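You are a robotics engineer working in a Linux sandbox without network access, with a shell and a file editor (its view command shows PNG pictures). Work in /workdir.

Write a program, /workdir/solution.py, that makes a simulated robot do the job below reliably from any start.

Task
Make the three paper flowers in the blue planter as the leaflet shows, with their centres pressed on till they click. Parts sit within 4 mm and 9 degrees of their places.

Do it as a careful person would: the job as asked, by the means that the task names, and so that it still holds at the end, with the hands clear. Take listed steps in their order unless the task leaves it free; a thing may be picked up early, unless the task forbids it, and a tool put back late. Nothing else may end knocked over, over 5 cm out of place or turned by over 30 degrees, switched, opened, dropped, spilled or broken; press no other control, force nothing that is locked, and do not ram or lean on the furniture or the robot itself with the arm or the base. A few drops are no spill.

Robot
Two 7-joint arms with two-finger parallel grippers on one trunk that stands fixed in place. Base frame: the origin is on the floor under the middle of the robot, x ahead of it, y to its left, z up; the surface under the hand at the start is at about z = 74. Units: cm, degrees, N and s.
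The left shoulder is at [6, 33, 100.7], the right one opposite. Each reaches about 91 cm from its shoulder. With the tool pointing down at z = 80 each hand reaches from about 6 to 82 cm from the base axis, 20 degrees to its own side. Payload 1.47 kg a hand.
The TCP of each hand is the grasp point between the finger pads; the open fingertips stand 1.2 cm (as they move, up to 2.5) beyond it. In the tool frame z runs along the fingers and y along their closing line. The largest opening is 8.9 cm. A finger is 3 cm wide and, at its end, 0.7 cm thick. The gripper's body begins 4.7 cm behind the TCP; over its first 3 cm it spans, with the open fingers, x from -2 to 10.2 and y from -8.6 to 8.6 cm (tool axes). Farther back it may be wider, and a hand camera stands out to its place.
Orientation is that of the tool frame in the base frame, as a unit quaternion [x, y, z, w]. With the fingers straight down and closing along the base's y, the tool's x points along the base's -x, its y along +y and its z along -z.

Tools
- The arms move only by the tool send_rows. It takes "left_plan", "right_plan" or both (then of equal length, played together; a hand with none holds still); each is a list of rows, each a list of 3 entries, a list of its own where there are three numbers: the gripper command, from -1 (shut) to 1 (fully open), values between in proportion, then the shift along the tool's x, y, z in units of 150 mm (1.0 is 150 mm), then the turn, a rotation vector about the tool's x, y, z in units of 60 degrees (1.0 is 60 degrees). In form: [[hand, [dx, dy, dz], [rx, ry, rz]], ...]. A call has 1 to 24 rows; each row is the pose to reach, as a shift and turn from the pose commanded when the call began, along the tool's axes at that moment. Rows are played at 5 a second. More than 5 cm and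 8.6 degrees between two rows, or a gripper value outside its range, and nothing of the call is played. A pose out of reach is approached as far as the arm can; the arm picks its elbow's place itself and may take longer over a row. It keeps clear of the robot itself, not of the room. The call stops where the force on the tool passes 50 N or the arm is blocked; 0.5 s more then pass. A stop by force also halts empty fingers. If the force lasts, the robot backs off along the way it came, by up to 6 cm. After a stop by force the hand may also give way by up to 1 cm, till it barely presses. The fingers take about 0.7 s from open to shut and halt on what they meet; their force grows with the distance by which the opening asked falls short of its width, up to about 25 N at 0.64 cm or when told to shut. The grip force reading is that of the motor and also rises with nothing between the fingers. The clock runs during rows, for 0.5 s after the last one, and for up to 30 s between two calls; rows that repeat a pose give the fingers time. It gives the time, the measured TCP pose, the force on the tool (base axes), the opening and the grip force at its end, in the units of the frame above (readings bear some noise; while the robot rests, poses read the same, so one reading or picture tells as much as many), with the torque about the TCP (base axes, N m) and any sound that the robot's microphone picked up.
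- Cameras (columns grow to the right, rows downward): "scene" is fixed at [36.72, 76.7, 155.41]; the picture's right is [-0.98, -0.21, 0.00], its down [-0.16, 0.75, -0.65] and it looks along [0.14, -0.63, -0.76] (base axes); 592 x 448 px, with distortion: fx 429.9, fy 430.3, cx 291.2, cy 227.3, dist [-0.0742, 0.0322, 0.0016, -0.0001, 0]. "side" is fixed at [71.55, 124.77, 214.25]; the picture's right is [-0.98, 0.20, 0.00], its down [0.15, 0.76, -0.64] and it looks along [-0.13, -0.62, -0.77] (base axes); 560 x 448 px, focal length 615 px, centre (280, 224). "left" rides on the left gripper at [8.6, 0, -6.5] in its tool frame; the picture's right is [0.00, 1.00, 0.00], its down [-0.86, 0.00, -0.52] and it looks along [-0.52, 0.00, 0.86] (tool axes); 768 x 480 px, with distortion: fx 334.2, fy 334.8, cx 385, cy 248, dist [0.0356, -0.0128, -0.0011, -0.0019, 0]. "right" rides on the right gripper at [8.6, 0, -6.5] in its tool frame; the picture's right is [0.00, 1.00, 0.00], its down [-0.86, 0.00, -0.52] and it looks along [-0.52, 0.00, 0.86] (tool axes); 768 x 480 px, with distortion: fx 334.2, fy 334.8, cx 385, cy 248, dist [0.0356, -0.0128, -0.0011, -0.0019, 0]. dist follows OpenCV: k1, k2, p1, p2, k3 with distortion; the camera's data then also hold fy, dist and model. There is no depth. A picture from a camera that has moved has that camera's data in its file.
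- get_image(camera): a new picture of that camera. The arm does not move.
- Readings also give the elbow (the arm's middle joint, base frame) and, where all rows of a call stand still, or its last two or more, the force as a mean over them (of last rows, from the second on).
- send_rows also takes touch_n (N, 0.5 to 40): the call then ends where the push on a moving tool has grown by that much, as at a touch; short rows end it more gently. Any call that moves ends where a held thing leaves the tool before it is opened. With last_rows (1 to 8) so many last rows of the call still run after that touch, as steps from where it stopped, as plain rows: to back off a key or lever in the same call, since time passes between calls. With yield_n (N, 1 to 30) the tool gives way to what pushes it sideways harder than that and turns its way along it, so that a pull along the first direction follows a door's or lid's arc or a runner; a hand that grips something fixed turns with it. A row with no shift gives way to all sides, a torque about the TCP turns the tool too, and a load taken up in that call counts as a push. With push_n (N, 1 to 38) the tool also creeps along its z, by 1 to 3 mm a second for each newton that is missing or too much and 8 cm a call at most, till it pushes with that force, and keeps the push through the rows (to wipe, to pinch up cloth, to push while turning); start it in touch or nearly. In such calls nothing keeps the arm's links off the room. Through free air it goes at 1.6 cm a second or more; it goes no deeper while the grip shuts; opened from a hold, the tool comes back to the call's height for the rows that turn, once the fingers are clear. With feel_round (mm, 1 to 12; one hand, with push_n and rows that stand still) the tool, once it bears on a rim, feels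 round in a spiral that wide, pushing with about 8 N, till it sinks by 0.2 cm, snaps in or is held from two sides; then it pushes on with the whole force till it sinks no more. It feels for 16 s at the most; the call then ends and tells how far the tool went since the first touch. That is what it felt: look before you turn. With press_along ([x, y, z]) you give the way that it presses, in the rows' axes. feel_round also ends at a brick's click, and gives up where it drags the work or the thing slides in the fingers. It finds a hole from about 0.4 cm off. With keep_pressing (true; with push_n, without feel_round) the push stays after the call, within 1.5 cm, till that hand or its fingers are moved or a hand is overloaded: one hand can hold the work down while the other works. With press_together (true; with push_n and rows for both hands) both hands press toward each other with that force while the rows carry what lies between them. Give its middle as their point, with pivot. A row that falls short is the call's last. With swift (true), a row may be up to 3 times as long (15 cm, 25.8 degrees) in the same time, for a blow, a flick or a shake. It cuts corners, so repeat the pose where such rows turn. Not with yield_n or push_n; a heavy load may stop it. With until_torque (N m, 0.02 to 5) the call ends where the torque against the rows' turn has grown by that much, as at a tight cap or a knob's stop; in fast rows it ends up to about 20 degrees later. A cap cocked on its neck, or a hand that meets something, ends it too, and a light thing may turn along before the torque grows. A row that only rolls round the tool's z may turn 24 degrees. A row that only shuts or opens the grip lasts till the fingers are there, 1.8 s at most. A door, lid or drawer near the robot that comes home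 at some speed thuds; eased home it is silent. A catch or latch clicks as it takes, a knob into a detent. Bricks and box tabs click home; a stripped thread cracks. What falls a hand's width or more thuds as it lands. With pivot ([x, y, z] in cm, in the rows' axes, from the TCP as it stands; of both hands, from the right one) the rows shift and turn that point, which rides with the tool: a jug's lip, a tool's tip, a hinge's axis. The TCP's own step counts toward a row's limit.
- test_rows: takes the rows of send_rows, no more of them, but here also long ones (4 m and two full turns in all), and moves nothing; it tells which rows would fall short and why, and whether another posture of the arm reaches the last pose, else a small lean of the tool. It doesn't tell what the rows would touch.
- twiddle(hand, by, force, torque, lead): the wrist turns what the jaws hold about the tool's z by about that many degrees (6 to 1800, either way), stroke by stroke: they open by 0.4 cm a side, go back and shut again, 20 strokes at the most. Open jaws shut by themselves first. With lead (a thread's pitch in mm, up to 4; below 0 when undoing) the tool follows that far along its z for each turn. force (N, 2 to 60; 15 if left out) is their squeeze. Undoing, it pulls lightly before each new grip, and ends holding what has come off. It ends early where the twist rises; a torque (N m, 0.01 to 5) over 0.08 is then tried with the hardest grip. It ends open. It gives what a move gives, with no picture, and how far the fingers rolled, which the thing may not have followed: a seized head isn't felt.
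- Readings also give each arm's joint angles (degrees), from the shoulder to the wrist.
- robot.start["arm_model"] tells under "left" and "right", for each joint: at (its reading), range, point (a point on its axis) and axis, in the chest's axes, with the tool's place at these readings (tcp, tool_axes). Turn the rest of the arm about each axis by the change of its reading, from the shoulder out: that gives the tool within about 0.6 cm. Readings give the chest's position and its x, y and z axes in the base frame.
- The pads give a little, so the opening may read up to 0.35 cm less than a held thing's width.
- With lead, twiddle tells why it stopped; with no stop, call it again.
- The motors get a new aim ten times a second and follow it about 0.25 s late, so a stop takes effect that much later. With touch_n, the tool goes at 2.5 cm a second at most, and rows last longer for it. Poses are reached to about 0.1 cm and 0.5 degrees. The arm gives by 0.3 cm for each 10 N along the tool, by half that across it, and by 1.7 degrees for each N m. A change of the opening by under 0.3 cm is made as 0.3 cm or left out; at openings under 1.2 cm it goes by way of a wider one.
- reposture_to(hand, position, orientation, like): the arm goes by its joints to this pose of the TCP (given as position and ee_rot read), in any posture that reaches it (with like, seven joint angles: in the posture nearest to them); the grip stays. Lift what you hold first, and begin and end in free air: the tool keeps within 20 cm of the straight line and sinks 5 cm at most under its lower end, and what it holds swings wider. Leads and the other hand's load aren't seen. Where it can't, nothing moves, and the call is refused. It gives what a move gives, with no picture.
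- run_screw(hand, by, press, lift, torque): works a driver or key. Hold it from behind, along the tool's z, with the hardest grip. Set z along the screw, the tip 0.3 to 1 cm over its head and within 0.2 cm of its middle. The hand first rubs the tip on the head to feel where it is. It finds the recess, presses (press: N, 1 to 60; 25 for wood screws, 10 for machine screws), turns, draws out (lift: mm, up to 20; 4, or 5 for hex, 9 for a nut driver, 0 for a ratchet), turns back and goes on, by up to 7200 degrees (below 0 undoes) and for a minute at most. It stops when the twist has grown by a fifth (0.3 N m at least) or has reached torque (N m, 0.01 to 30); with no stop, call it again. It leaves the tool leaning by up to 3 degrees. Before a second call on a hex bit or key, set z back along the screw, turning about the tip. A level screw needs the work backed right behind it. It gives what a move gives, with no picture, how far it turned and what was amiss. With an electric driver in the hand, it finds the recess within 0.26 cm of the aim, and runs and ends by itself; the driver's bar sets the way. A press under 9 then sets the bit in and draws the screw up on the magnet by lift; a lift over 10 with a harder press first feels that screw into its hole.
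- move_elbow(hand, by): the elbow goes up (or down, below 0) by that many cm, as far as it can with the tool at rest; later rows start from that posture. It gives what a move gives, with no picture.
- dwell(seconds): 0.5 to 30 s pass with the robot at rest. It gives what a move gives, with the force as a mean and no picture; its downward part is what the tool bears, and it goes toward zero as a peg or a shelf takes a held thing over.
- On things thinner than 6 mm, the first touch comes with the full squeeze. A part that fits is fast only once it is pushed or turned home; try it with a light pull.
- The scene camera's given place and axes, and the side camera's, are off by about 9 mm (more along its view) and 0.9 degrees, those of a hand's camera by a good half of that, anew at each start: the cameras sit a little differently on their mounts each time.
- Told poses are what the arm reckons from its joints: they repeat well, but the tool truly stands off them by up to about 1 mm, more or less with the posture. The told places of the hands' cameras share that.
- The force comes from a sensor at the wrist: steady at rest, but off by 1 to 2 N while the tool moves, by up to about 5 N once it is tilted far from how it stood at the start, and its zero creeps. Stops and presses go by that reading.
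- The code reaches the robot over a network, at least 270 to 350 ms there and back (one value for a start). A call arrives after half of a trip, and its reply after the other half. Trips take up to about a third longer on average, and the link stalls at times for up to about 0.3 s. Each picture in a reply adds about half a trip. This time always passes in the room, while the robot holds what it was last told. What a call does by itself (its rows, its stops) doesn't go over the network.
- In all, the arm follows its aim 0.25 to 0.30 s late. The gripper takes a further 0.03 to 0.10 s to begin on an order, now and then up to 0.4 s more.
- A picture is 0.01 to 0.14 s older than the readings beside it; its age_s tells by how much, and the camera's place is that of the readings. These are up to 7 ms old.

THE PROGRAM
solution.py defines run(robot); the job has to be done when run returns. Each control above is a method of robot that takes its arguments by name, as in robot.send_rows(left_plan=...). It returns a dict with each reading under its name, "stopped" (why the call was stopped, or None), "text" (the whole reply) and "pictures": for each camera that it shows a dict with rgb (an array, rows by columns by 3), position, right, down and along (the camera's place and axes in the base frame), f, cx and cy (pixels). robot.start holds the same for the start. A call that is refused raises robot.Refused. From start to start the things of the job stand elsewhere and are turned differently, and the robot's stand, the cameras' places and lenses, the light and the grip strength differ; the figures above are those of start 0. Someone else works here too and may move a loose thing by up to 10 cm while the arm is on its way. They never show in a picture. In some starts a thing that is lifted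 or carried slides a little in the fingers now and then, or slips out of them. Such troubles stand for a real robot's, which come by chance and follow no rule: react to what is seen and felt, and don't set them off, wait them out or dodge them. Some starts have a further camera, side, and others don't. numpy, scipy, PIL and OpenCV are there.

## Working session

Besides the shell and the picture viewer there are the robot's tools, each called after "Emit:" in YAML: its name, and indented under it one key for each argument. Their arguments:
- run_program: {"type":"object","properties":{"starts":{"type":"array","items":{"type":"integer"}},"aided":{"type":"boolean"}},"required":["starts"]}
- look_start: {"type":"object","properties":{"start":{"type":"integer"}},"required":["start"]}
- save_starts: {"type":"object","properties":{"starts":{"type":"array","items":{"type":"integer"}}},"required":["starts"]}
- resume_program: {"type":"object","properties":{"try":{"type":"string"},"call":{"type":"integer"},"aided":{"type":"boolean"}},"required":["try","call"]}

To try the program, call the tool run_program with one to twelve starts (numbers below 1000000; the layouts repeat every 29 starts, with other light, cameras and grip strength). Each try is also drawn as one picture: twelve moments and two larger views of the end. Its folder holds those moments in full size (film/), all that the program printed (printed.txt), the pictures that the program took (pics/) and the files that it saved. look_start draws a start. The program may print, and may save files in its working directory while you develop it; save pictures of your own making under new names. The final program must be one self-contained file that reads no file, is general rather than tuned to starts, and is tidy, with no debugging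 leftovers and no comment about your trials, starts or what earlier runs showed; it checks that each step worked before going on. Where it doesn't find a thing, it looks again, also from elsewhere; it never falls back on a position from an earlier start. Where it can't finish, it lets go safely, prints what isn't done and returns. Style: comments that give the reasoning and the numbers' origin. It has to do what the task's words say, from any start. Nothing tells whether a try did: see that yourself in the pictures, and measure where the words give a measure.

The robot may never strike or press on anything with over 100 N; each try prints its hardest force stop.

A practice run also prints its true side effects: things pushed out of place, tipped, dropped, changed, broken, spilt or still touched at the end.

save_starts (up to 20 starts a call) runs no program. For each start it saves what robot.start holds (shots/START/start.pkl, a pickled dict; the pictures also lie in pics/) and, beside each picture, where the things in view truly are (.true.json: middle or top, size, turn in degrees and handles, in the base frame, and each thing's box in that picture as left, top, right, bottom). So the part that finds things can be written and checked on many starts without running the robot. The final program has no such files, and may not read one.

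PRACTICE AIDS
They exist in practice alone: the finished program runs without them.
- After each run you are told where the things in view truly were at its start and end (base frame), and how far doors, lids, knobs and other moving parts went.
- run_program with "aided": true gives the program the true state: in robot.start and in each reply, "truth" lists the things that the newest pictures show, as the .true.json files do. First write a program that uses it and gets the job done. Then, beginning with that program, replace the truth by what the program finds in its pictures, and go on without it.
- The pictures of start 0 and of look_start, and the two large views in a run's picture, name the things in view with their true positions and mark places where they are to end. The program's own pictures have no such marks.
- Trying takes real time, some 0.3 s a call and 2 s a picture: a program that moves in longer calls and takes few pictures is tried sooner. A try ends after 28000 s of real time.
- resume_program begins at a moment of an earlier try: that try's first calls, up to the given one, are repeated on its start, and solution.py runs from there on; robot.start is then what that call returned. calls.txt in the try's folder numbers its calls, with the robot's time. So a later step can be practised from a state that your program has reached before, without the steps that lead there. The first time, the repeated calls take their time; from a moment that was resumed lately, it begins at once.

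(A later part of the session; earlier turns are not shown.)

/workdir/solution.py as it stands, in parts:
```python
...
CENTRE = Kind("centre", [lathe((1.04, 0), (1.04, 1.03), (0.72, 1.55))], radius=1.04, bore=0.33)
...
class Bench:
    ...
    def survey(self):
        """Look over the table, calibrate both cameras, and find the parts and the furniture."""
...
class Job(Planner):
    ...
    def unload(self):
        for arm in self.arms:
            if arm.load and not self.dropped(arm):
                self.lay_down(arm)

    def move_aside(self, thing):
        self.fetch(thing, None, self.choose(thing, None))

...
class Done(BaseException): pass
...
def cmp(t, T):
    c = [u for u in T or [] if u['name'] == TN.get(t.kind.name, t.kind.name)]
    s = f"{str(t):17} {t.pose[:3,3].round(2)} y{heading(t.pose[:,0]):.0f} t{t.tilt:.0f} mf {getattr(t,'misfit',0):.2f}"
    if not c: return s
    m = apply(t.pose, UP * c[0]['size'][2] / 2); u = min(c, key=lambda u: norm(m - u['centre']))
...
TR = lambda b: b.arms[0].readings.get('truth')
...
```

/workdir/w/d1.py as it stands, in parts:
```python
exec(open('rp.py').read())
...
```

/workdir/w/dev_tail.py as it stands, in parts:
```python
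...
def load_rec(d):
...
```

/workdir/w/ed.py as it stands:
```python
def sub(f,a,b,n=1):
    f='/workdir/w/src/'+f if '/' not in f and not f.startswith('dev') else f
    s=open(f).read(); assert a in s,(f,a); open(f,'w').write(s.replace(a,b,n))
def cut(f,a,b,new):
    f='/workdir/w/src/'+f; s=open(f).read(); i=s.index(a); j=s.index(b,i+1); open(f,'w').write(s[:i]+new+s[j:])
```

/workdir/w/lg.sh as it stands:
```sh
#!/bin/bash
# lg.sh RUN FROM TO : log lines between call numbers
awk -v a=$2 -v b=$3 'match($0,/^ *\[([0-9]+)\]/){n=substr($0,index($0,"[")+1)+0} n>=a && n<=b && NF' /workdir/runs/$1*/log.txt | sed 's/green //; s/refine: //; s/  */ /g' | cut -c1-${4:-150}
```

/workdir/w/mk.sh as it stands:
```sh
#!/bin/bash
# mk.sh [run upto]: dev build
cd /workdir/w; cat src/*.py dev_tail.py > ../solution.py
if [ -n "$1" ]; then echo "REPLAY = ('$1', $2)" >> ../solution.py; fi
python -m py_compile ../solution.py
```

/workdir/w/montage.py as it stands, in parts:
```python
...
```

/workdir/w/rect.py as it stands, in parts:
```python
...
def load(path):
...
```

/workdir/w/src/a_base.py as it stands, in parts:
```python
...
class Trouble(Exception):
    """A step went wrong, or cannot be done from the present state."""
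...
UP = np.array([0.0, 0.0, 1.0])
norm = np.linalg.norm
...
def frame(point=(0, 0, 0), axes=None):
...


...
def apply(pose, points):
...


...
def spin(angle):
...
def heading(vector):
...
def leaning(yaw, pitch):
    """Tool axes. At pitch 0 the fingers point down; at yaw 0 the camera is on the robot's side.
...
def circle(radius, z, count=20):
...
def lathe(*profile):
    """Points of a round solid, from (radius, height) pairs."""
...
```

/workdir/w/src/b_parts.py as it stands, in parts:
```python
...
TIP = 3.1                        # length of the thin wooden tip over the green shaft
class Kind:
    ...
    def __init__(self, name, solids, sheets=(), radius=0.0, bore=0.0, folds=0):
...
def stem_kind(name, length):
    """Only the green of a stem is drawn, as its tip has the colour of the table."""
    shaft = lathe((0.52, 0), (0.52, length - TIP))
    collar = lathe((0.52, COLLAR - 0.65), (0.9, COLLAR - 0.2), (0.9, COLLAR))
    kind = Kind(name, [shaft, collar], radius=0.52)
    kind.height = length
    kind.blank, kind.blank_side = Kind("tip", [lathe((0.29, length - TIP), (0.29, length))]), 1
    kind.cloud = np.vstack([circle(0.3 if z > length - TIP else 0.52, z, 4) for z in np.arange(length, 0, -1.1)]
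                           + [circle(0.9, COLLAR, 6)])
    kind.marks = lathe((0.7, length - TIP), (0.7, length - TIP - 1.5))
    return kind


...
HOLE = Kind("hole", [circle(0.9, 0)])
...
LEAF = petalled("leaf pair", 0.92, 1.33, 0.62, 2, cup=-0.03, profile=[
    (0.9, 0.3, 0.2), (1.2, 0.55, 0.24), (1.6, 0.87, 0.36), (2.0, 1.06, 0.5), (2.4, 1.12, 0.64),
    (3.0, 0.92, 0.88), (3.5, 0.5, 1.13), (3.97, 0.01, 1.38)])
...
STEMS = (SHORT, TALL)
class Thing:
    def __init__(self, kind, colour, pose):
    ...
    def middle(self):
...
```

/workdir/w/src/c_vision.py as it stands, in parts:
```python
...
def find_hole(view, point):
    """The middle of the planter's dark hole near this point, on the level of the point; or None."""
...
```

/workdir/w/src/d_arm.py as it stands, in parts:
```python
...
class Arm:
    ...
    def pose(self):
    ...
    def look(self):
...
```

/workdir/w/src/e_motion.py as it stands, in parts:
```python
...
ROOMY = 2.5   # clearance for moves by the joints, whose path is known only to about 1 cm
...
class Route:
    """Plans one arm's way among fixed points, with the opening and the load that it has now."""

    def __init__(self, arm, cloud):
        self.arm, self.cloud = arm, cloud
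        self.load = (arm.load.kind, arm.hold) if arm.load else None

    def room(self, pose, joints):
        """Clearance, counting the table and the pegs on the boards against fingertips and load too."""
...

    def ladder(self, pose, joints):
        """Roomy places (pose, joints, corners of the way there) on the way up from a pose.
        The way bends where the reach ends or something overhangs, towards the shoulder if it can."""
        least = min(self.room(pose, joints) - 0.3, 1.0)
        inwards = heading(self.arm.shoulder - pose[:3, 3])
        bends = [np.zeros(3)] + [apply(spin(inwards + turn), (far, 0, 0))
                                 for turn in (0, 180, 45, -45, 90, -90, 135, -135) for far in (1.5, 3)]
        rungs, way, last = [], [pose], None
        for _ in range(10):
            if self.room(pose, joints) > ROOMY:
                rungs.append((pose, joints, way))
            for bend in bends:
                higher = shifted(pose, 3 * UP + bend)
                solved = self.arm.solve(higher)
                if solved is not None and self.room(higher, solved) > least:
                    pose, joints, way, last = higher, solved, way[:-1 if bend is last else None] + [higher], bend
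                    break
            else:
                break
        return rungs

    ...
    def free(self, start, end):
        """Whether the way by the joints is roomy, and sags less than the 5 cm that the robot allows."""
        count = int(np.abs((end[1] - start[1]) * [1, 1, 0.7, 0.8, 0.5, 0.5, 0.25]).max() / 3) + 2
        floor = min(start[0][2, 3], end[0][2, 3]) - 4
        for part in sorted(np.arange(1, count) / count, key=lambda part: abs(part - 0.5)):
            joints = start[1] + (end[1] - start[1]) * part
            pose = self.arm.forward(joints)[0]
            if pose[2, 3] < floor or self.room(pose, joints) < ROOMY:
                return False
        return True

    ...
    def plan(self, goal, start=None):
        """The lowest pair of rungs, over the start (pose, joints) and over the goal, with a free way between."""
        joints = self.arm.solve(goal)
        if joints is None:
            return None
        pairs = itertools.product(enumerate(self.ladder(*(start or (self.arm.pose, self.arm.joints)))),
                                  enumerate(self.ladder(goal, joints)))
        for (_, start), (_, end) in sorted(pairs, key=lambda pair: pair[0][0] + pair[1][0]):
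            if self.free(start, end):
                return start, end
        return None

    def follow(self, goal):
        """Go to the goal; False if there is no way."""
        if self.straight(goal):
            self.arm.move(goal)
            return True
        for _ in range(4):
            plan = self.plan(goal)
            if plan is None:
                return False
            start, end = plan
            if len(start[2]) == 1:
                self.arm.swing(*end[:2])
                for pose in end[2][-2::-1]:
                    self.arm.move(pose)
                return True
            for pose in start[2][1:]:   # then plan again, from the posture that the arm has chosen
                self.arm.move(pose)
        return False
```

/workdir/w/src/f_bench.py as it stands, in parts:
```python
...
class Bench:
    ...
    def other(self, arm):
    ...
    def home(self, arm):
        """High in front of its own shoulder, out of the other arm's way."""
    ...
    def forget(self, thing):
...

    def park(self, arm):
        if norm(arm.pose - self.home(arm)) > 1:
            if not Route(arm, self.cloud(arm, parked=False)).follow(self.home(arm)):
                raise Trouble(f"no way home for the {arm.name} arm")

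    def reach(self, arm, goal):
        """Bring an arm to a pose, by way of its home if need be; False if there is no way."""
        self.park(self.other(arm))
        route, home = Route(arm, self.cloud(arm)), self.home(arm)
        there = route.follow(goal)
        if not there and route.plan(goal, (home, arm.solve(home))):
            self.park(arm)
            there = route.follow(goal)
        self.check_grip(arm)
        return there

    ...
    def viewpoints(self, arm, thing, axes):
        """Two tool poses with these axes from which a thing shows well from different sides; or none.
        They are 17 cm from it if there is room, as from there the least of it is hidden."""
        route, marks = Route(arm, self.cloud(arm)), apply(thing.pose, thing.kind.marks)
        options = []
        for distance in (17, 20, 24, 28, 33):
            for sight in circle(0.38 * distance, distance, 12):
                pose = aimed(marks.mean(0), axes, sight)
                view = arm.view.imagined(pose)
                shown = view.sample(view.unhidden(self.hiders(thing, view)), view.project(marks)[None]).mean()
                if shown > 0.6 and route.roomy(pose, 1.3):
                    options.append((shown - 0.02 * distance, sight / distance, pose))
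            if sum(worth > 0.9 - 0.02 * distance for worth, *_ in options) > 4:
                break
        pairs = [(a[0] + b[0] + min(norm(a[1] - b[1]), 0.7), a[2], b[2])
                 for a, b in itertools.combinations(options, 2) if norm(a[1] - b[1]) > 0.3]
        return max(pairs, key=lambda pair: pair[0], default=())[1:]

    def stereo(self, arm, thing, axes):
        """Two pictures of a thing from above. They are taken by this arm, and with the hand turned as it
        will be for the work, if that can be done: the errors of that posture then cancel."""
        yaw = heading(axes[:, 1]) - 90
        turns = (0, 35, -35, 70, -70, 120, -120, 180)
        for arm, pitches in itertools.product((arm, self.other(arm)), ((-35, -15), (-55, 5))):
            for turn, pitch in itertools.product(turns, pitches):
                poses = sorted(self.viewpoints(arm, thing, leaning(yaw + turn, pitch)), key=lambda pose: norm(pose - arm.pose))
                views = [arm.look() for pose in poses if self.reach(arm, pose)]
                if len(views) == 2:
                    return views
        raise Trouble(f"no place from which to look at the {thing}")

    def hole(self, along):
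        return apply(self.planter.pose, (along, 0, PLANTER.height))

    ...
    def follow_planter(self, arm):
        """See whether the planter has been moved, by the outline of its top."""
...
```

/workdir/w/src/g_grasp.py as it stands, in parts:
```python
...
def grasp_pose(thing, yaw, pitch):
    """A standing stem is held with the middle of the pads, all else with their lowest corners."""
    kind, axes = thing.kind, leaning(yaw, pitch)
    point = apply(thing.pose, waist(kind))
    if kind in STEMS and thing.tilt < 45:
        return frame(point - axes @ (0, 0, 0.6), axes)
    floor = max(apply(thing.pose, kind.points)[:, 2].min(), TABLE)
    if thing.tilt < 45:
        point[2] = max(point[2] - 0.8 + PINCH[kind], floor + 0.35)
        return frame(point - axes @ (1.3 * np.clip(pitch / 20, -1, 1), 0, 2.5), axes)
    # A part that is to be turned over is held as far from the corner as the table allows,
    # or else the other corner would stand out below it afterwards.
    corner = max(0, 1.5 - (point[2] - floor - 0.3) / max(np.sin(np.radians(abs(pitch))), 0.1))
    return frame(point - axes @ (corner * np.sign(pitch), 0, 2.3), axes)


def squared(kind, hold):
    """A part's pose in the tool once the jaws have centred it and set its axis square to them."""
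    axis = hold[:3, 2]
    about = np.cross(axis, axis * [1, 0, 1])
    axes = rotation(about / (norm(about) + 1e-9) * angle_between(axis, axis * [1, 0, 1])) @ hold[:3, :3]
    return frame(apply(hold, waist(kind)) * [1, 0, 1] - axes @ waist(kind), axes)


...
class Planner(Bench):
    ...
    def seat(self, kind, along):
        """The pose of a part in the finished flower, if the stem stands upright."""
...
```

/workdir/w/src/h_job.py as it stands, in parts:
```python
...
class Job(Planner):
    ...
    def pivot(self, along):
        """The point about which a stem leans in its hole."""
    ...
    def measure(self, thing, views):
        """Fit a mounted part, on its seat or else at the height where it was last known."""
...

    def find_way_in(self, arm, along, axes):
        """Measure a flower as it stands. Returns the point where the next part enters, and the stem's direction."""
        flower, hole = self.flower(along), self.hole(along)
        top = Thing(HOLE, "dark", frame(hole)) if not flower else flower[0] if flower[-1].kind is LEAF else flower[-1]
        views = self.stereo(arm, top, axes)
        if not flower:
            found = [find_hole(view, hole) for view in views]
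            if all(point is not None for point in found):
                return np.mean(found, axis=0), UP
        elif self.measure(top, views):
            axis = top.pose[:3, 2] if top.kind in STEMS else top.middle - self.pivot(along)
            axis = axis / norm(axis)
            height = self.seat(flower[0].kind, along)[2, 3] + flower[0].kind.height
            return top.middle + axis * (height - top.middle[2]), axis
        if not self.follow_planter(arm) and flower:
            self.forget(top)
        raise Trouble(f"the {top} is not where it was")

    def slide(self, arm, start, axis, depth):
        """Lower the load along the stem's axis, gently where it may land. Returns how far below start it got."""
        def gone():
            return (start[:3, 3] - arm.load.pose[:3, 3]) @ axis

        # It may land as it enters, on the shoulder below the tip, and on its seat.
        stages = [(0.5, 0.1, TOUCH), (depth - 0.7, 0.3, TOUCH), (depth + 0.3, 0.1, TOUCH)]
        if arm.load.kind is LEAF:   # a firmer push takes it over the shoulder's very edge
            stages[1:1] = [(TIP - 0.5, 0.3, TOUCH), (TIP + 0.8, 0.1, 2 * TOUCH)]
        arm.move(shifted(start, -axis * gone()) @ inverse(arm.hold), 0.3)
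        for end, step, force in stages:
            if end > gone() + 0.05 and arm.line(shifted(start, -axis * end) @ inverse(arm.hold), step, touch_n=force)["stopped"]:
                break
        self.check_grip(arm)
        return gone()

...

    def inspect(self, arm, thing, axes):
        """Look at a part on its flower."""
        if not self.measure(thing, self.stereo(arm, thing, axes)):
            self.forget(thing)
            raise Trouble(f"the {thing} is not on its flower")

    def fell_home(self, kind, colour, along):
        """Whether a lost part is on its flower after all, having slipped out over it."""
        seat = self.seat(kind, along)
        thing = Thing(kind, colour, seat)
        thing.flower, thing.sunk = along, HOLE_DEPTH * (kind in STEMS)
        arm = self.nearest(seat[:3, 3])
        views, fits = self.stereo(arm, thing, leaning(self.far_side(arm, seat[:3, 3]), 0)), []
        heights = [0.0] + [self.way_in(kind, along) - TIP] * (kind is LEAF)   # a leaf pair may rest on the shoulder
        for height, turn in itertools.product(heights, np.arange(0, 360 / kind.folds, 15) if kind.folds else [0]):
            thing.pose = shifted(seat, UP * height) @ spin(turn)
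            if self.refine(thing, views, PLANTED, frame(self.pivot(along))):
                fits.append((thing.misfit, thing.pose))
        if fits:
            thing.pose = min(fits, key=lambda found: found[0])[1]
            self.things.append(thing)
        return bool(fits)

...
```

View /workdir/w/a.png

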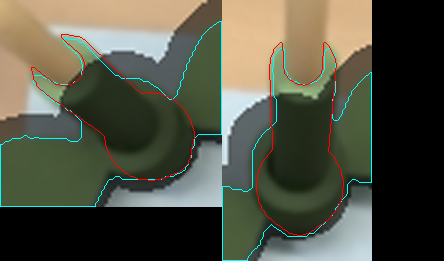

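```bash
cd /workdir/w; python - <<'E'
from ed import *
sub('b_parts.py',"kind.marks = lathe((0.7, length - TIP), (0.7, length - TIP - 1.5))","kind.marks = lathe((0.7, length - TIP), (0.7, length - TIP - 2.5))")
sub('f_bench.py',"""        options = []
        for distance in (17, 20, 24, 28, 33):
            for sight in circle(0.38 * distance, distance, 12):""","""        options, slant = [], 0.55 if thing.kind in STEMS else 0.38   # from straight above, a stem shows little
        for distance in (17, 20, 24, 28, 33):
            for sight in circle(slant * distance, distance, 12):""")
cut('f_bench.py',"    def stereo(","    def hole(",'''    def sightings(self, arm, thing, axes):
        """Pairs of pictures of a thing from above, each from other places. The first is taken by this arm, with
        the hand turned as it will be for the work, if that can be done: the errors of that posture then cancel."""
        yaw = heading(axes[:, 1]) - 90
        turns = (0, 35, -35, 70, -70, 120, -120, 180)
        for arm, pitches in itertools.product((arm, self.other(arm)), ((-35, -15), (-55, 5))):
            for turn, pitch in itertools.product(turns, pitches):
                poses = sorted(self.viewpoints(arm, thing, leaning(yaw + turn, pitch)), key=lambda pose: norm(pose - arm.pose))
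                views = [arm.look() for pose in poses if self.reach(arm, pose)]
                if len(views) == 2:
                    yield views
        raise Trouble(f"no place from which to look at the {thing}")

    def stereo(self, arm, thing, axes):
        return next(self.sightings(arm, thing, axes))

''')
cut('h_job.py',"    def find_way_in(","    def slide(",'''    def verify(self, arm, thing, axes):
        """Measure a mounted part, looking again from elsewhere if the first pictures do not show it."""
        return any(self.measure(thing, views) for views in itertools.islice(self.sightings(arm, thing, axes), 3))

    def inspect(self, arm, thing, axes):
        """Measure the top part of a flower. If it is not there, either it or the planter has gone elsewhere."""
        if not self.verify(arm, thing, axes):
            if not self.follow_planter(arm):
                self.forget(thing)
            raise Trouble(f"the {thing} is not where it should be")

    def find_way_in(self, arm, along, axes):
        """Measure a flower as it stands. Returns the point where the next part enters, and the stem's direction."""
        flower, hole = self.flower(along), self.hole(along)
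        if not flower:
            for views in itertools.islice(self.sightings(arm, Thing(HOLE, "dark", frame(hole)), axes), 2):
                found = [find_hole(view, hole) for view in views]
                if all(point is not None for point in found):
                    return np.mean(found, axis=0), UP
            self.follow_planter(arm)
            raise Trouble("the hole is not where it was")
        top = flower[0] if flower[-1].kind is LEAF else flower[-1]   # the leaves sit too low to tell the lean
        if top is flower[-1] or not self.verify(arm, top, axes):
            self.inspect(arm, flower[-1], axes)
        axis = top.pose[:3, 2] if top.kind in STEMS else top.middle - self.pivot(along)
        axis = axis / norm(axis)
        height = self.seat(flower[0].kind, along)[2, 3] + flower[0].kind.height
        return top.middle + axis * (height - top.middle[2]), axis

''')
cut('h_job.py','''    def inspect(self, arm, thing, axes):
        """Look at a part on its flower."""''',"    def fell_home(","")
# routes
sub('e_motion.py','''    def __init__(self, arm, cloud):
        self.arm, self.cloud = arm, cloud
''','''    def __init__(self, arm, cloud, margin=ROOMY):
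        self.arm, self.cloud, self.margin = arm, cloud, margin
''')
cut('e_motion.py',"    def ladder(","        rungs, way, last",'''    def ladder(self, pose, joints, retreat=False):
        """Roomy places (pose, joints, corners of the way there) on the way up from a pose. The way bends where
        the reach ends or something overhangs, towards the shoulder if it can; in a retreat it does so at once."""
        least = min(self.room(pose, joints) - 0.3, 1.0)
        inwards = heading(self.arm.shoulder - pose[:3, 3])
        bends = [np.zeros(3)] + [apply(spin(inwards + turn), (far, 0, 0))
                                 for turn in (0, 180, 45, -45, 90, -90, 135, -135) for far in (1.5, 3)]
        bends = bends[2:3] * retreat + bends
''')
sub('e_motion.py',"            if self.room(pose, joints) > ROOMY:\n                rungs","            if self.room(pose, joints) > self.margin:\n                rungs")
sub('e_motion.py',"self.room(pose, joints) < ROOMY:\n                return False","self.room(pose, joints) < self.margin:\n                return False")
cut('e_motion.py',"        pairs = itertools.product(enumerate(self.ladder(*","    def follow(",'''        for retreat in (False, True):
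            pairs = itertools.product(enumerate(self.ladder(*(start or (self.arm.pose, self.arm.joints)), retreat)),
                                      enumerate(self.ladder(goal, joints, retreat)))
            for (_, first), (_, last) in sorted(pairs, key=lambda pair: pair[0][0] + pair[1][0]):
                if self.free(first, last):
                    return first, last
        return None

''')
cut('f_bench.py',"    def park(","    def reach(",'''    def park(self, arm):
        """Take an arm home, with less room than usual rather than not at all."""
        if norm(arm.pose - self.home(arm)) > 1:
            cloud = self.cloud(arm, parked=False)
            if not any(Route(arm, cloud, margin).follow(self.home(arm)) for margin in (ROOMY, ROOMY / 2)):
                raise Trouble(f"no way home for the {arm.name} arm")

''')
E
python d1.py | tail -1; grep -n "centre" /workdir/runs/029_start11/log.txt | sed 's/yellow //; s/refine: //; s/  */ /g' | cut -c1-140 | head -40
```

```text
False
17: centre [ 60.42 -23.07 74.69] y-12 t0 mf 0.03 | err [ 0.02 0.03 -0.11] yaw 0 tilt 0
18: centre [ 77.34 -20.36 73.94] y-3 t0 mf 0.06 | err [ 0.04 -0.06 -0.06] yaw 0 tilt 0
19: centre [ 52.22 -12.91 74.15] y-3 t0 mf 0.05 | err [0.02 0.09 0.15] yaw 0 tilt 0
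263:[562] choose: centre [ 52. -13.] cost 4.3 right (225, -38) True
266:[573] 2v centre [ 52.21 -13.03 74.05] y-9 t0 mf 0.00 | err [ 0.01 -0.03 0.05] yaw 0 tilt 0
267:[573] 2v centre [ 52.22 -13.03 74.05] y-12 t0 mf 0.00 | err [ 0.02 -0.03 0.05] yaw 0 tilt 0
268:[573] make_out: True centre [ 52.22 -13.03 74.05] y-12 t0 mf 0.00 | err [ 0.02 -0.03 0.05] yaw 0 tilt 0
269:[573] choose: centre [ 52. -13.] cost 4.5 right (225, -38) True
270:[575] 1v centre [ 52.2 -13.01 74.05] y-12 t0 mf 0.00 | err [-0. -0.01 0.05] yaw 0 tilt 0
272:[581] 1v centre [ 52.16 -13.01 76.96] y-12 t0 mf 0.00 | err [ 0.06 -0.01 0.06] yaw 0 tilt 0
274:[585] 1v centre [ 59.92 -15.83 91.4 ] y25 t1 mf 0.00 | err [ 0.02 -0.13 -0. ] yaw 0 tilt 0
276:[587] 1v centre [ 59.93 -15.89 89.62] y26 t1 mf 0.00 | err [ 0.03 -0.1 0.02] yaw 0 tilt 1
279:[596] 2v centre [ 59.92 -15.89 88.15] y23 t0 mf 0.00 | err [ 0.03 -0.09 -0.05] yaw 0 tilt 0
280:[596] inspect: centre errors [-0.05 0.09 0. ] clock 1101.5 cpu 110
282:[596] choose: centre [ 60. -23.] cost 6.3 right (270, -46) True
285:[608] 2v centre [ 60.43 -23.13 74.77] y-10 t0 mf 0.00 | err [ 0.03 -0.03 -0.03] yaw 0 tilt 0
286:[608] 2v centre [ 60.43 -23.13 74.77] y-11 t0 mf 0.00 | err [ 0.03 -0.03 -0.03] yaw 0 tilt 0
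287:[608] make_out: True centre [ 60.43 -23.13 74.77] y-11 t0 mf 0.00 | err [ 0.03 -0.03 -0.03] yaw 0 tilt 0
288:[608] choose: centre [ 60. -23.] cost 6.2 right (270, -46) True
289:[610] 1v centre [ 60.44 -23.19 74.77] y-11 t0 mf 0.00 | err [ 0.04 -0.09 -0.03] yaw 0 tilt 0
291:[616] 1v centre [ 60.39 -23.22 77.74] y-11 t0 mf 0.00 | err [-0.01 -0.12 -0.06] yaw 0 tilt 0
294:[622] 1v centre [61.23 1.73 91.37] y-135 t0 mf 0.00 | err [ 0.03 -0.08 -0.03] yaw 0 tilt 1
296:[624] 1v centre [61.29 1.64 89.6 ] y-134 t0 mf 0.00 | err [-0.01 -0.06 -0. ] yaw 0 tilt 0
299:[633] 2v centre [61.27 1.68 88.17] y-135 t0 mf 0.00 | err [ 0.07 -0.12 -0.03] yaw 0 tilt 0
300:[633] inspect: centre errors [-0.03 0.05 0. ] clock 1172.3 cpu 114
302:[633] choose: centre [ 77. -20.] cost 4.0 right (240, -46) True
305:[643] 2v centre [ 77.32 -20.33 73.95] y0 t0 mf 0.00 | err [ 0.02 -0.03 -0.05] yaw 0 tilt 0
306:[643] 2v centre [ 77.32 -20.33 73.96] y1 t0 mf 0.00 | err [ 0.02 -0.03 -0.04] yaw 0 tilt 0
307:[643] make_out: True centre [ 77.32 -20.33 73.96] y1 t0 mf 0.00 | err [ 0.02 -0.03 -0.04] yaw 0 tilt 0
308:[643] choose: centre [ 77. -20.] cost 4.0 right (240, -46) True
309:[648] 1v centre [ 77.31 -20.38 73.96] y1 t0 mf 0.00 | err [ 0.01 -0.08 -0.04] yaw 0 tilt 0
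311:[654] 1v centre [ 77.33 -20.36 76.88] y0 t0 mf 0.00 | err [ 0.03 -0.06 -0.02] yaw 0 tilt 0
316:The centre slipped from the fingers.
317:[659] 2v FAILED centre [60.57 -7.04 92.2 ] y85 t0 mf 1.00 | err [0.67 8.76 4. ] yaw 0 tilt 0
319:[671] 4v centre [ 76.67 -21. 75.65] y1 t180 mf 0.04 | err [-0.02 -0.11 0.05] yaw 0 tilt 180
320:[671] make_out: True centre [ 76.67 -21. 75.65] y1 t180 mf 0.04 | err [-0.02 -0.11 0.05] yaw 0 tilt 180
321:[671] choose: centre [ 77. -21.] cost 42.2 right (60, 32) False
322:[676] 2v centre [ 76.77 -20.99 75.57] y-8 t180 mf 0.02 | err [ 0.07 -0.09 -0.03] yaw 0 tilt 180
323:[676] 2v centre [ 76.76 -20.99 75.59] y-9 t180 mf 0.02 | err [ 0.07 -0.09 -0.01] yaw 0 tilt 180
324:[676] make_out: True centre [ 76.76 -20.99 75.59] y-9 t180 mf 0.02 | err [ 0.07 -0.09 -0.01] yaw 0 tilt 180
```

```bash
cd /workdir/w; grep -n "centre\|slipped" /workdir/runs/029_start4/log.txt | sed 's/yellow //; s/refine: //; s/  */ /g' | cut -c1-140 | head -36
```

```text
17: centre [61.2 -9.97 75.73] y-4 t180 mf 0.04 | err [-0.1 -0.07 0.13] yaw 0 tilt 180
18: centre [66.84 13.88 74.27] y17 t0 mf 0.01 | err [-0.16 -0.12 0.27] yaw 0 tilt 0
19: centre [62.63 -0.76 74.18] y-10 t0 mf 0.02 | err [-0.07 0.04 0.18] yaw 0 tilt 0
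21:Aside centre [61.2 -9.97 74.96]
22:[62] choose: centre [ 61. -10.] cost 41.5 right (150, 32) False
23:[70] 2v centre [61.18 -9.88 75.68] y-10 t180 mf 0.00 | err [-0.12 0.02 0.08] yaw 0 tilt 180
24:[70] 2v centre [61.17 -9.88 75.68] y-10 t180 mf 0.00 | err [-0.12 0.02 0.08] yaw 0 tilt 180
25:[70] make_out: True centre [61.17 -9.88 75.68] y-10 t180 mf 0.00 | err [-0.12 0.02 0.08] yaw 0 tilt 180
26:[70] choose: centre [ 61. -10.] cost 41.6 right (150, 32) False
27:[75] 1v centre [61.3 -9.98 75.68] y-10 t180 mf 0.01 | err [-0. -0.08 0.08] yaw 0 tilt 180
29:[81] 1v centre [61.2 -9.86 78.7 ] y-11 t180 mf 0.02 | err [-0.1 0.03 0.1 ] yaw 0 tilt 180
31:[93] make_out: False centre [37.26 0.38 75.8 ] y60 t90 mf 0.02 | err [-0.95 1.68 1. ] yaw 0 tilt 180
32:[93] 2v centre [38.83 -1.6 75.68] y2 t180 mf 0.00 | err [-0.07 0.1 0.08] yaw 0 tilt 180
33:[93] make_out: True centre [38.83 -1.6 75.68] y2 t180 mf 0.00 | err [-0.07 0.1 0.08] yaw 0 tilt 180
35:Aside centre [62.63 -0.76 74.95]
36:[93] choose: centre [63. -1.] cost 10.5 right (180, -25) False
37:[98] 2v centre [62.65 -0.73 73.98] y-7 t0 mf 0.02 | err [-0.05 0.07 -0.02] yaw 0 tilt 0
38:[98] 2v centre [62.66 -0.72 73.97] y-9 t0 mf 0.02 | err [-0.04 0.08 -0.03] yaw 0 tilt 0
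39:[98] make_out: True centre [62.66 -0.72 73.97] y-9 t0 mf 0.02 | err [-0.04 0.08 -0.03] yaw 0 tilt 0
40:[98] choose: centre [63. -1.] cost 10.5 right (180, -8) False
41:[100] 1v FAILED centre [62.66 -0.72 73.97] y-9 t0 mf 0.91 | err [-1.54 7.58 -0.03] yaw 0 tilt 0
42:Trying again: the centre is no longer where it was.
43:Aside centre [62.66 -0.72 74.74]
44:[100] choose: centre [63. -1.] cost 11.6 right (300, -38) False
45:[107] 2v FAILED centre [62.66 -0.72 73.97] y-9 t0 mf 0.91 | err [-1.54 7.58 -0.03] yaw 0 tilt 0
46:[107] make_out: False centre [62.66 -0.72 73.97] y-9 t0 mf 0.91 | err [-1.54 7.58 -0.03] yaw 0 tilt 0
47:[107] make_out: False centre [64.1 -8.4 74.4] y0 t0 mf 1.00 | err [-0.1 -0.1 0.4] yaw 0 tilt 0
48:Trying again: the centre is no longer where it was.
289:[635] 2v FAILED centre [54.39 11.77 88.2 ] y-88 t0 mf 1.00 | err [-12.61 -2.23 14.2 ] yaw 0 tilt 0
291:[648] 4v centre [64.11 -8.27 74.05] y1 t0 mf 0.00 | err [-0.09 0.03 0.05] yaw 0 tilt 0
292:[648] make_out: True centre [64.11 -8.27 74.05] y1 t0 mf 0.00 | err [-0.09 0.03 0.05] yaw 0 tilt 0
293:[648] choose: centre [39. -2.] cost 41.4 left (120, 32) False
294:[653] 2v centre [38.83 -1.7 75.69] y2 t180 mf 0.00 | err [-0.07 0. 0.09] yaw 0 tilt 180
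295:[653] 2v centre [38.83 -1.69 75.7 ] y-1 t180 mf 0.00 | err [-0.07 0.01 0.1 ] yaw 0 tilt 180
296:[653] make_out: True centre [38.83 -1.69 75.7 ] y-1 t180 mf 0.00 | err [-0.07 0.01 0.1 ] yaw 0 tilt 180
297:[653] choose: centre [39. -2.] cost 41.4 left (120, 32) False
```

```bash
cd /workdir; python - <<'E'
import json,glob
for i in range(29):
    seen={}
    for f in glob.glob(f'/workdir/shots/{i}/pics/*.true.json'):
        d=json.load(open(f)); d=d if isinstance(d,list) else d.get('things',d)
        for t in d: seen[(t['name'],tuple(t['centre']))]=t
    print(i,len(seen),[(t['name'][:8],t['tilt'],t['centre']) for t in seen.values() if t.get('tilt',0)>6])
E
cd w; ./lg.sh 029_start11 676 790 130 | grep -v "2v\|1v" | head -40
```

```text
0 16 [('leaf pai', 27, [50.1, -22.6, 75.4])]
1 16 [('large pe', 14, [43.7, 40.8, 75.0])]
2 16 [('leaf pai', 20, [77.9, -28.0, 75.2]), ('flower c', 28, [62.5, -2.0, 75.2])]
3 16 [('leaf pai', 19, [44.4, -35.0, 75.0])]
4 16 [('leaf pai', 13, [54.6, -38.9, 74.9]), ('flower c', 180, [61.3, -9.9, 74.8])]
5 16 []
6 16 [('large pe', 26, [48.1, 40.9, 75.3])]
7 16 [('leaf pai', 7, [48.8, -28.8, 74.8])]
8 16 []
9 16 []
10 16 []
11 16 [('leaf pai', 29, [53.4, -47.9, 75.1])]
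12 16 []
13 16 [('small pe', 28, [49.7, -27.3, 75.1])]
14 16 []
15 16 [('leaf pai', 12, [49.5, -39.7, 74.8])]
16 16 []
17 16 []
18 16 [('small pe', 14, [48.9, -31.9, 74.8])]
19 16 []
20 16 [('leaf pai', 13, [60.3, -38.1, 74.9])]
21 16 []
22 16 []
23 16 []
24 16 [('small pe', 31, [44.8, -36.5, 75.1])]
25 16 [('leaf pai', 20, [54.3, -43.0, 75.2]), ('leaf pai', 30, [70.6, -43.0, 75.0])]
26 16 []
27 16 [('leaf pai', 17, [76.7, -33.8, 75.1])]
28 16 [('small pe', 16, [44.1, -21.4, 74.9]), ('leaf pai', 9, [77.9, -34.5, 74.8])]
[676] make_out: True yellow centre [ 76.76 -20.99 75.59] y-9 t180 mf 0.02 | err [ 0.07 -0.09 -0.01] yaw 0 tilt 180
[676] choose: yellow centre [ 77. -21.] cost 42.3 right (60, 32) False
[683] take: gap 1.96 above plan 0.03 F [-0.1 0.2 0.4]
[685] check_hold: waist [ 0.61 -0.01 2.43] lean -147.8 roll -0.0 gap 1.96
[696] make_out: False yellow centre [37.33 0.41 75.77] y60 t90 mf 0.02 | err [-1.78 -0.49 0.97] yaw 0 tilt 157
[696] make_out: True yellow centre [39.82 0.54 75.52] y-9 t180 mf 0.07 | err [ 0.02 0.04 -0.08] yaw 0 tilt 157
[696] lay_down: done
[696] choose: yellow centre [40. 1.] cost 41.6 left (120, 32) False
[702] make_out: True yellow centre [39.7 0.75 75.53] y-21 t180 mf 0.07 | err [-0.1 0.25 -0.07] yaw 0 tilt 157
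[702] choose: yellow centre [40. 1.] cost 41.6 left (135, 32) False
[709] take: gap 2.2 above plan -0.07 F [ 0. -0.1 -0.5]
[711] check_hold: waist [ 0.01 -0.01 2.32] lean -147.0 roll -0.0 gap 2.04
[721] make_out: False yellow centre [37.28 -0.39 75.38] y122 t89 mf 0.02 | err [-1.63 -0.88 0.59] yaw 0 tilt 180
[721] make_out: True yellow centre [39.57 1.1 75.68] y-0 t180 mf 0.00 | err [-0.03 0.2 0.08] yaw 0 tilt 180
[721] lay_down: done
[721] choose: yellow centre [40. 1.] cost 41.4 left (135, 32) False
[726] make_out: True yellow centre [39.55 1.08 75.71] y3 t180 mf 0.01 | err [-0.05 0.18 0.11] yaw 0 tilt 180
[726] choose: yellow centre [40. 1.] cost 41.4 left (135, 32) False
[733] take: gap 2.08 above plan 0.04 F [ 0.2 -0.2 -0.3]
[735] check_hold: waist [ 0.54 -0.05 2.46] lean -147.8 roll -0.0 gap 2.08
[745] make_out: True yellow centre [39.64 0.25 75.67] y127 t180 mf 0.00 | err [0.04 0.15 0.07] yaw 0 tilt 180
[745] lay_down: done
[745] choose: yellow centre [40. 0.] cost 41.4 left (135, 32) False
[750] make_out: True yellow centre [39.65 0.23 75.73] y135 t180 mf 0.00 | err [0.05 0.13 0.13] yaw 0 tilt 180
[750] choose: yellow centre [40. 0.] cost 41.4 left (135, 32) False
[757] take: gap 1.96 above plan 0.03 F [ 0. -0.1 -0.4]
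[759] check_hold: waist [ 0.44 -0.04 2.45] lean -147.9 roll 0.0 gap 1.96
[769] make_out: True yellow centre [39.35 0.89 75.63] y-77 t180 mf 0.00 | err [0.05 0.19 0.03] yaw 0 tilt 180
[769] lay_down: done
[769] choose: yellow centre [39. 1.] cost 41.5 left (135, 32) False
[774] make_out: True yellow centre [39.34 0.86 75.71] y-80 t180 mf 0.00 | err [0.04 0.16 0.11] yaw 0 tilt 180
[774] choose: yellow centre [39. 1.] cost 41.4 left (135, 32) False
[781] take: gap 1.96 above plan 0.02 F [ 0. -0.2 -0.4]
[783] check_hold: waist [ 0.48 -0.03 2.42] lean -147.4 roll 0.0 gap 1.96
```

```bash
cd /workdir/w; python - <<'E'
from ed import *
cut('g_grasp.py',"    # A part that is to be turned over is held","\n\ndef squared",'''    # A part that is to be turned over is held as far from the corner as the table allows, or else the other
    # corner would stand out below it afterwards. For that, only the top 4 mm of an upturned hub are held.
    point = apply(thing.pose, UP * 0.43) if thing.tilt > 135 else point - 0.2 * axes[:, 2]
    corner = max(-0.4, 1.5 - (point[2] - floor - 0.12) / max(np.sin(np.radians(abs(pitch))), 0.1))
    return frame(point - axes @ (corner * np.sign(pitch), 0, 2.5), axes)
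''')
E
sed -i 's/point - 0.2 \* axes\[:, 2\]/point + 0.2 * axes[:, 2]/' src/g_grasp.py
cat > t_flip.py <<'E'

def _mf(self):
    self.survey()
    t = max((t for t in self.things if t.kind is CENTRE), key=lambda t: t.tilt)
    for i in range(4):
        try:
            self.unload(); self.move_aside(t); self.unload()
        except Trouble as e: print('Trying again', e)
        t = min((u for u in self.things if u.kind is CENTRE), key=lambda u: norm(u.middle - t.middle))
        print('NOW', cmp(t, TR(self)))
        if t.tilt < 10: break
    raise Done()
Job.make_flowers = _mf
Job.stand_back = lambda self: None
E
./mk.sh 029_start4 62; cat t_flip.py >> ../solution.py
```

```text
(no output)
```

Emit:
resume_program:
  try: "029_start4"
  call: 62
  aided: true

```text
start 4: the program ran to its end; ended at 205 s after 51 calls; force stops 0; side effects: none; picture: runs/030_start4/film.png
truly, at the start (base frame, cm): flower planter middle [54.7, 2.9, 76.3], turned -88.0 degrees; short stem middle [49.9, 23.5, 81.6], turned 90.0 degrees; leaf pair middle [54.6, -38.9, 74.9], turned 92.0 degrees; large petal ring middle [46.6, 32.4, 75.5], turned -135.0 degrees; small petal ring middle [58.0, -25.1, 75.5], turned 3.0 degrees; tall stem middle [71.1, 23.5, 83.6], turned 90.0 degrees; leaf pair middle [64.9, -33.9, 75.5], turned 172.0 degrees; large petal ring middle [71.1, 34.5, 75.5], turned 90.0 degrees; small petal ring middle [40.0, -28.3, 74.6], turned -65.0 degrees; short stem middle [60.5, 23.5, 81.6], turned 90.0 degrees; leaf pair middle [86.4, -29.2, 74.7], turned 130.0 degrees; large petal ring middle [60.5, 34.5, 75.5], turned 90.0 degrees; small petal ring middle [67.5, -24.4, 75.4], turned -97.0 degrees; flower centre middle [62.7,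 -0.8, 74.8], turned 100.0 degrees; flower centre middle [61.3, -9.9, 74.8], turned -143.0 degrees; flower centre middle [67.0, 14.0, 74.8], turned 134.0 degrees
truly, at the end (base frame, cm): flower planter middle [54.7, 2.9, 76.3], turned -88.0 degrees; short stem middle [49.9, 23.5, 81.6], turned 90.0 degrees; leaf pair middle [54.6, -38.9, 74.9], turned 92.0 degrees; large petal ring middle [46.6, 32.4, 75.5], turned -135.0 degrees; small petal ring middle [58.0, -25.1, 75.5], turned 3.0 degrees; tall stem middle [71.1, 23.5, 83.6], turned 90.0 degrees; leaf pair middle [64.9, -33.9, 75.5], turned 172.0 degrees; large petal ring middle [71.1, 34.5, 75.5], turned 90.0 degrees; small petal ring middle [40.0, -28.3, 74.6], turned -65.0 degrees; short stem middle [60.5, 23.5, 81.6], turned 90.0 degrees; large petal ring middle [60.5, 34.5, 75.5], turned 90.0 degrees; small petal ring middle [67.5, -24.4, 75.4], turned -97.0 degrees; flower centre middle [62.7, -0.8, 74.8], turned 100.0 degrees; flower centre middle [38.1, 0.0, 74.8], turned -38.0 degrees; flower centre middle [67.0, 14.0, 74.8], turned 134.0 degrees; leaf board middle [60.5, -25.0, 74.8], turned -90.0 degrees
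Aside yellow centre [61.2  -9.97 74.96]
Aside yellow centre [37.8  -0.08 75.04]
cut short
calls 113 cpu 12
```

```bash
cd /workdir/w; ./lg.sh 030_start4 0 999 130 | grep -v "2v\|1v"
```

```text
Aside yellow centre [61.2 -9.97 74.96]
[62] choose: yellow centre [ 61. -10.] cost 41.5 right (135, 32) False
[68] make_out: True yellow centre [61.17 -9.9 75.62] y-3 t180 mf 0.00 | err [-0.13 0. 0.02] yaw 0 tilt 180
[68] choose: yellow centre [ 61. -10.] cost 41.7 right (135, 32) False
[76] take: gap 1.96 above plan 0.06 F [0.3 0.5 1. ]
[78] check_hold: waist [-0.27 0.04 2.9 ] lean -147.9 roll -0.0 gap 1.96
[89] make_out: True yellow centre [37.11 0.27 75.04] y63 t90 mf 0.01 | err [-0.17 0.11 0.04] yaw 0 tilt 85
[89] lay_down: done
NOW yellow centre [37.11 0.27 75.04] y63 t90 mf 0.01 | err [-0.17 0.11 0.04] yaw 0 tilt 85
Aside yellow centre [37.8 -0.08 75.04]
[89] choose: yellow centre [38. -0.] cost 14.7 left (135, 32) False
[95] make_out: True yellow centre [37.18 0.14 75.05] y61 t90 mf 0.02 | err [-0.12 -0.05 0.05] yaw 0 tilt 85
[95] choose: yellow centre [38. -0.] cost 14.3 left (135, 32) False
[101] take: gap 1.99 above plan 0.07 F [0.9 0. 1.7]
[103] check_hold: waist [-0.05 0.04 2.38] lean -57.6 roll -0.0 gap 1.99
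[113] make_out: True yellow centre [38.08 -0.05 73.97] y117 t0 mf 0.00 | err [-0.02 -0.05 -0.03] yaw 0 tilt 0
[113] lay_down: done
NOW yellow centre [38.08 -0.05 73.97] y117 t0 mf 0.00 | err [-0.02 -0.05 -0.03] yaw 0 tilt 0
cut short
calls 113 cpu 12
```

```bash
cd /workdir/w; grep -n "slide" /workdir/runs/029_start4/log.txt | awk '{print $1,$4}' | tr '\n' ' ' | sed 's/[0-9]*:\[/[/g' | cut -c1-1500
```

```text
[132] 3.47/3.50 [163] 3.42/3.50 [195] 3.40/3.50 [255] 3.24/8.35 [258] 3.27/8.35 [261] 3.25/8.35 [264] 3.28/8.35 [267] 3.24/8.35 [270] 3.30/8.35 [273] 3.29/8.35 [276] 3.31/8.35 [279] 3.29/8.35 [282] 3.32/8.35 [285] 3.30/8.35 [288] 3.31/8.35 [291] 3.31/8.35 [294] 3.32/8.35 [297] 3.29/8.35 [317] 3.25/8.35 [322] 8.43/8.35 [358] 3.22/8.35 [361] 3.21/8.35 [364] 3.21/8.35 [369] 8.37/8.35 [413] 12.36/12.35 [451] 3.07/3.10 [488] 3.18/3.10 [522] 3.18/3.10 [556] 1.81/1.95 [590] 1.86/1.95 [624] 1.87/1.95 
```

```bash
cd /workdir/w; ./lg.sh 029_start4 205 330 140 | grep -v "slide" ; python - <<'E'
exec(open('rp.py').read())
R=load_rec('029_start4')
for n in (251,255,258,264,270,297,317,322,358,361,364,369):
    name,kw,r=R['log'][n-1]
    h='left' if 'left_plan' in kw else 'right'
    T=[t for t in r.get('truth',[]) if t['name'] in('leaf pair','short stem') and t['centre'][2]>81]
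    print(n,name,r[h+'_position'],r[h+'_force'],kw.get('touch_n'),(r.get('stopped') or '')[:10],[(t['name'][:4],t['centre'],t['tilt']) for t in T if abs(t['centre'][1]-r[h+'_position'][1])<5])
E
```

```text
[207] 2v leaf pair [ 54.55 -38.68 74.24] y92 t13 mf 0.00 | err [-0.05 0.06 0.02] yaw 0 tilt 13
[207] choose: leaf pair [ 55. -39.] cost 9.4 right (90, -25) False
[209] 1v leaf pair [ 54.54 -38.71 74.22] y92 t13 mf 0.01 | err [-0.06 0.04 -0. ] yaw 0 tilt 13
[213] take: gap 1.73 above plan -0.03 F [0.1 0.4 0.3]
[215] 1v leaf pair [ 54.57 -38.73 77.25] y93 t13 mf 0.00 | err [-0.03 0.01 0.04] yaw 1 tilt 13
[215] check_hold: waist [-1.09 0.01 2.05] lean -37.8 roll 0.1 gap 1.73
[226] 2v leaf pair [34.95 16.03 74. ] y-148 t1 mf 0.00 | err [-0.06 0.03 0. ] yaw 0 tilt 0
[226] make_out: True leaf pair [34.95 16.03 74. ] y-148 t1 mf 0.00 | err [-0.06 0.03 0. ] yaw 0 tilt 0
[226] lay_down: done
[226] choose: leaf pair [35. 16.] cost 6.0 left (30, -38) True
[231] 2v short stem [54.45 11.62 75.3 ] y-9 t0 mf 0.01 | err [-0.08 -0.07 0.1 ] yaw 0 tilt 0
[231] find_way_in: entry [54.39 11.64 88.8 ] less hole [-0. -0.13] axis [-0. 0. 1.]
[237] 2v leaf pair [34.95 15.92 73.94] y-148 t1 mf 0.01 | err [-0.05 -0.08 -0.06] yaw 0 tilt 0
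[237] choose: leaf pair [35. 16.] cost 6.1 left (30, -38) True
[239] 1v leaf pair [34.95 15.94 73.98] y-148 t1 mf 0.00 | err [-0.05 -0.07 -0.02] yaw 0 tilt 0
[243] take: gap 1.73 above plan 0.01 F [-0.4 0.5 0. ]
[245] 1v leaf pair [34.92 15.93 76.94] y-148 t1 mf 0.00 | err [-0.09 -0.07 -0.06] yaw 0 tilt 0
[245] check_hold: waist [-1.06 0.04 2.15] lean -38.6 roll -0.0 gap 1.73
[249] 1v leaf pair [54.44 11.66 91.15] y-53 t0 mf 0.00 | err [-0.06 -0.04 -0.05] yaw -0 tilt 1
[249] check_hold: waist [-1.07 0.01 2.17] lean -38.7 roll -0.2 gap 1.73
[251] 1v leaf pair [54.41 11.6 89.6 ] y-53 t1 mf 0.00 | err [-0.1 -0.1 -0.1] yaw 0 tilt 1
[251] check_hold: waist [-1.06 0.02 2.17] lean -38.6 roll 0.0 gap 1.73
[307] 2v short stem [54.41 11.67 75.29] y-9 t0 mf 0.01 | err [-0.12 -0.13 0.09] yaw 0 tilt 0
[307] find_way_in: entry [54.35 11.68 88.8 ] less hole [-0.04 -0.09] axis [-0. 0. 1.]
[311] 1v leaf pair [54.4 11.72 91.27] y-52 t0 mf 0.00 | err [-0.09 -0.07 -0.13] yaw -0 tilt 1
[311] check_hold: waist [-1.04 0.01 2.13] lean -38.9 roll -0.1 gap 1.73
[313] 1v leaf pair [54.38 11.67 89.6 ] y-53 t0 mf 0.00 | err [-0.13 -0.13 -0.1 ] yaw 0 tilt 1
[313] check_hold: waist [-1.03 0.01 2.13] lean -38.7 roll -0.0 gap 1.73
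[330] 2v leaf pair [54.39 11.68 80.39] y-53 t1 mf 0.00 | err [-0.1 -0.03 -0.11] yaw 0 tilt 0
[330] inspect: leaf pair errors [-0.06 0.09 0.45] clock 631.5 cpu 73
[330] choose: leaf pair [ 65. -34.] cost 5.1 right (150, -38) TrueTraceback (most recent call last):
  File "<stdin>", line 7, in <module>
KeyError: 'right_position'
```

```bash
cd /workdir/w; python - <<'E'
exec(open('rp.py').read())
R=load_rec('029_start4')
for n in list(range(252,262))+[297]+list(range(314,323)):
    name,kw,r=R['log'][n-1]
    if name!='send_rows': continue
    h='left' if 'left_plan' in kw else 'right'
    T=[t for t in r.get('truth',[]) if t['name'] in('leaf pair','short stem') and t['centre'][2]>81]
    print(n,len(kw[h+'_plan']),r[h+'_position'],r[h+'_force'],r[h+'_torque'],kw.get('touch_n'),(r.get('stopped') or '')[:10])
E
```

```text
252 1 [54.09, 12.25, 92.77] [-0.2, 0.2, -0.1] [-0.02, 0.0, -0.01] None 
253 14 [54.14, 12.23, 91.44] [-0.3, 0.2, 0.0] [-0.01, -0.02, 0.01] 3.0 
254 8 [54.23, 12.18, 89.32] [0.3, -0.1, 0.0] [0.02, 0.03, -0.02] 3.0 
255 13 [54.21, 12.18, 88.69] [-0.2, 0.0, 1.9] [-0.02, 0.0, 0.01] 6.0 stopped in
256 3 [54.16, 12.2, 88.98] [0.0, 0.2, 0.1] [-0.01, 0.02, -0.01] None 
257 1 [54.2, 12.19, 89.0] [-0.2, 0.0, -0.1] [-0.02, -0.01, 0.01] None 
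258 10 [54.17, 12.24, 88.66] [0.1, 0.1, 1.9] [-0.01, -0.03, -0.01] 6.0 stopped in
259 2 [54.12, 12.27, 88.95] [0.0, -0.1, -0.2] [-0.01, 0.0, 0.0] None 
260 1 [54.16, 12.12, 88.99] [0.0, -0.1, -0.2] [-0.01, -0.01, 0.0] None 
261 10 [54.24, 12.14, 88.68] [0.1, 0.3, 1.5] [-0.02, 0.0, -0.04] 6.0 stopped in
297 10 [54.09, 12.37, 88.63] [0.1, -0.3, 2.3] [0.02, 0.0, 0.0] 6.0 stopped in
314 1 [54.15, 12.28, 92.71] [0.1, 0.0, -0.1] [-0.01, 0.02, 0.0] None 
315 14 [54.02, 12.25, 91.31] [-0.5, 0.2, 0.1] [-0.01, -0.03, 0.03] 3.0 
316 7 [54.05, 12.25, 89.31] [0.0, 0.1, -0.1] [-0.02, 0.01, -0.01] 3.0 
317 14 [54.21, 12.27, 88.61] [-0.1, 0.2, 2.3] [-0.01, -0.02, 0.0] 6.0 stopped in
318 3 [54.06, 12.24, 88.92] [-0.2, -0.1, 0.4] [0.05, 0.01, 0.01] None 
319 1 [54.11, 12.26, 88.97] [0.0, 0.0, 0.0] [0.0, 0.02, -0.01] None 
320 11 [54.09, 12.29, 87.97] [0.0, 0.0, 0.1] [0.01, 0.01, 0.0] 6.0 
321 13 [54.06, 12.36, 84.16] [0.0, 0.0, 0.1] [0.0, 0.02, 0.0] 3.0 
322 10 [54.18, 12.26, 83.43] [0.3, 0.0, 0.8] [-0.03, 0.03, -0.02] 3.0 stopped in
```

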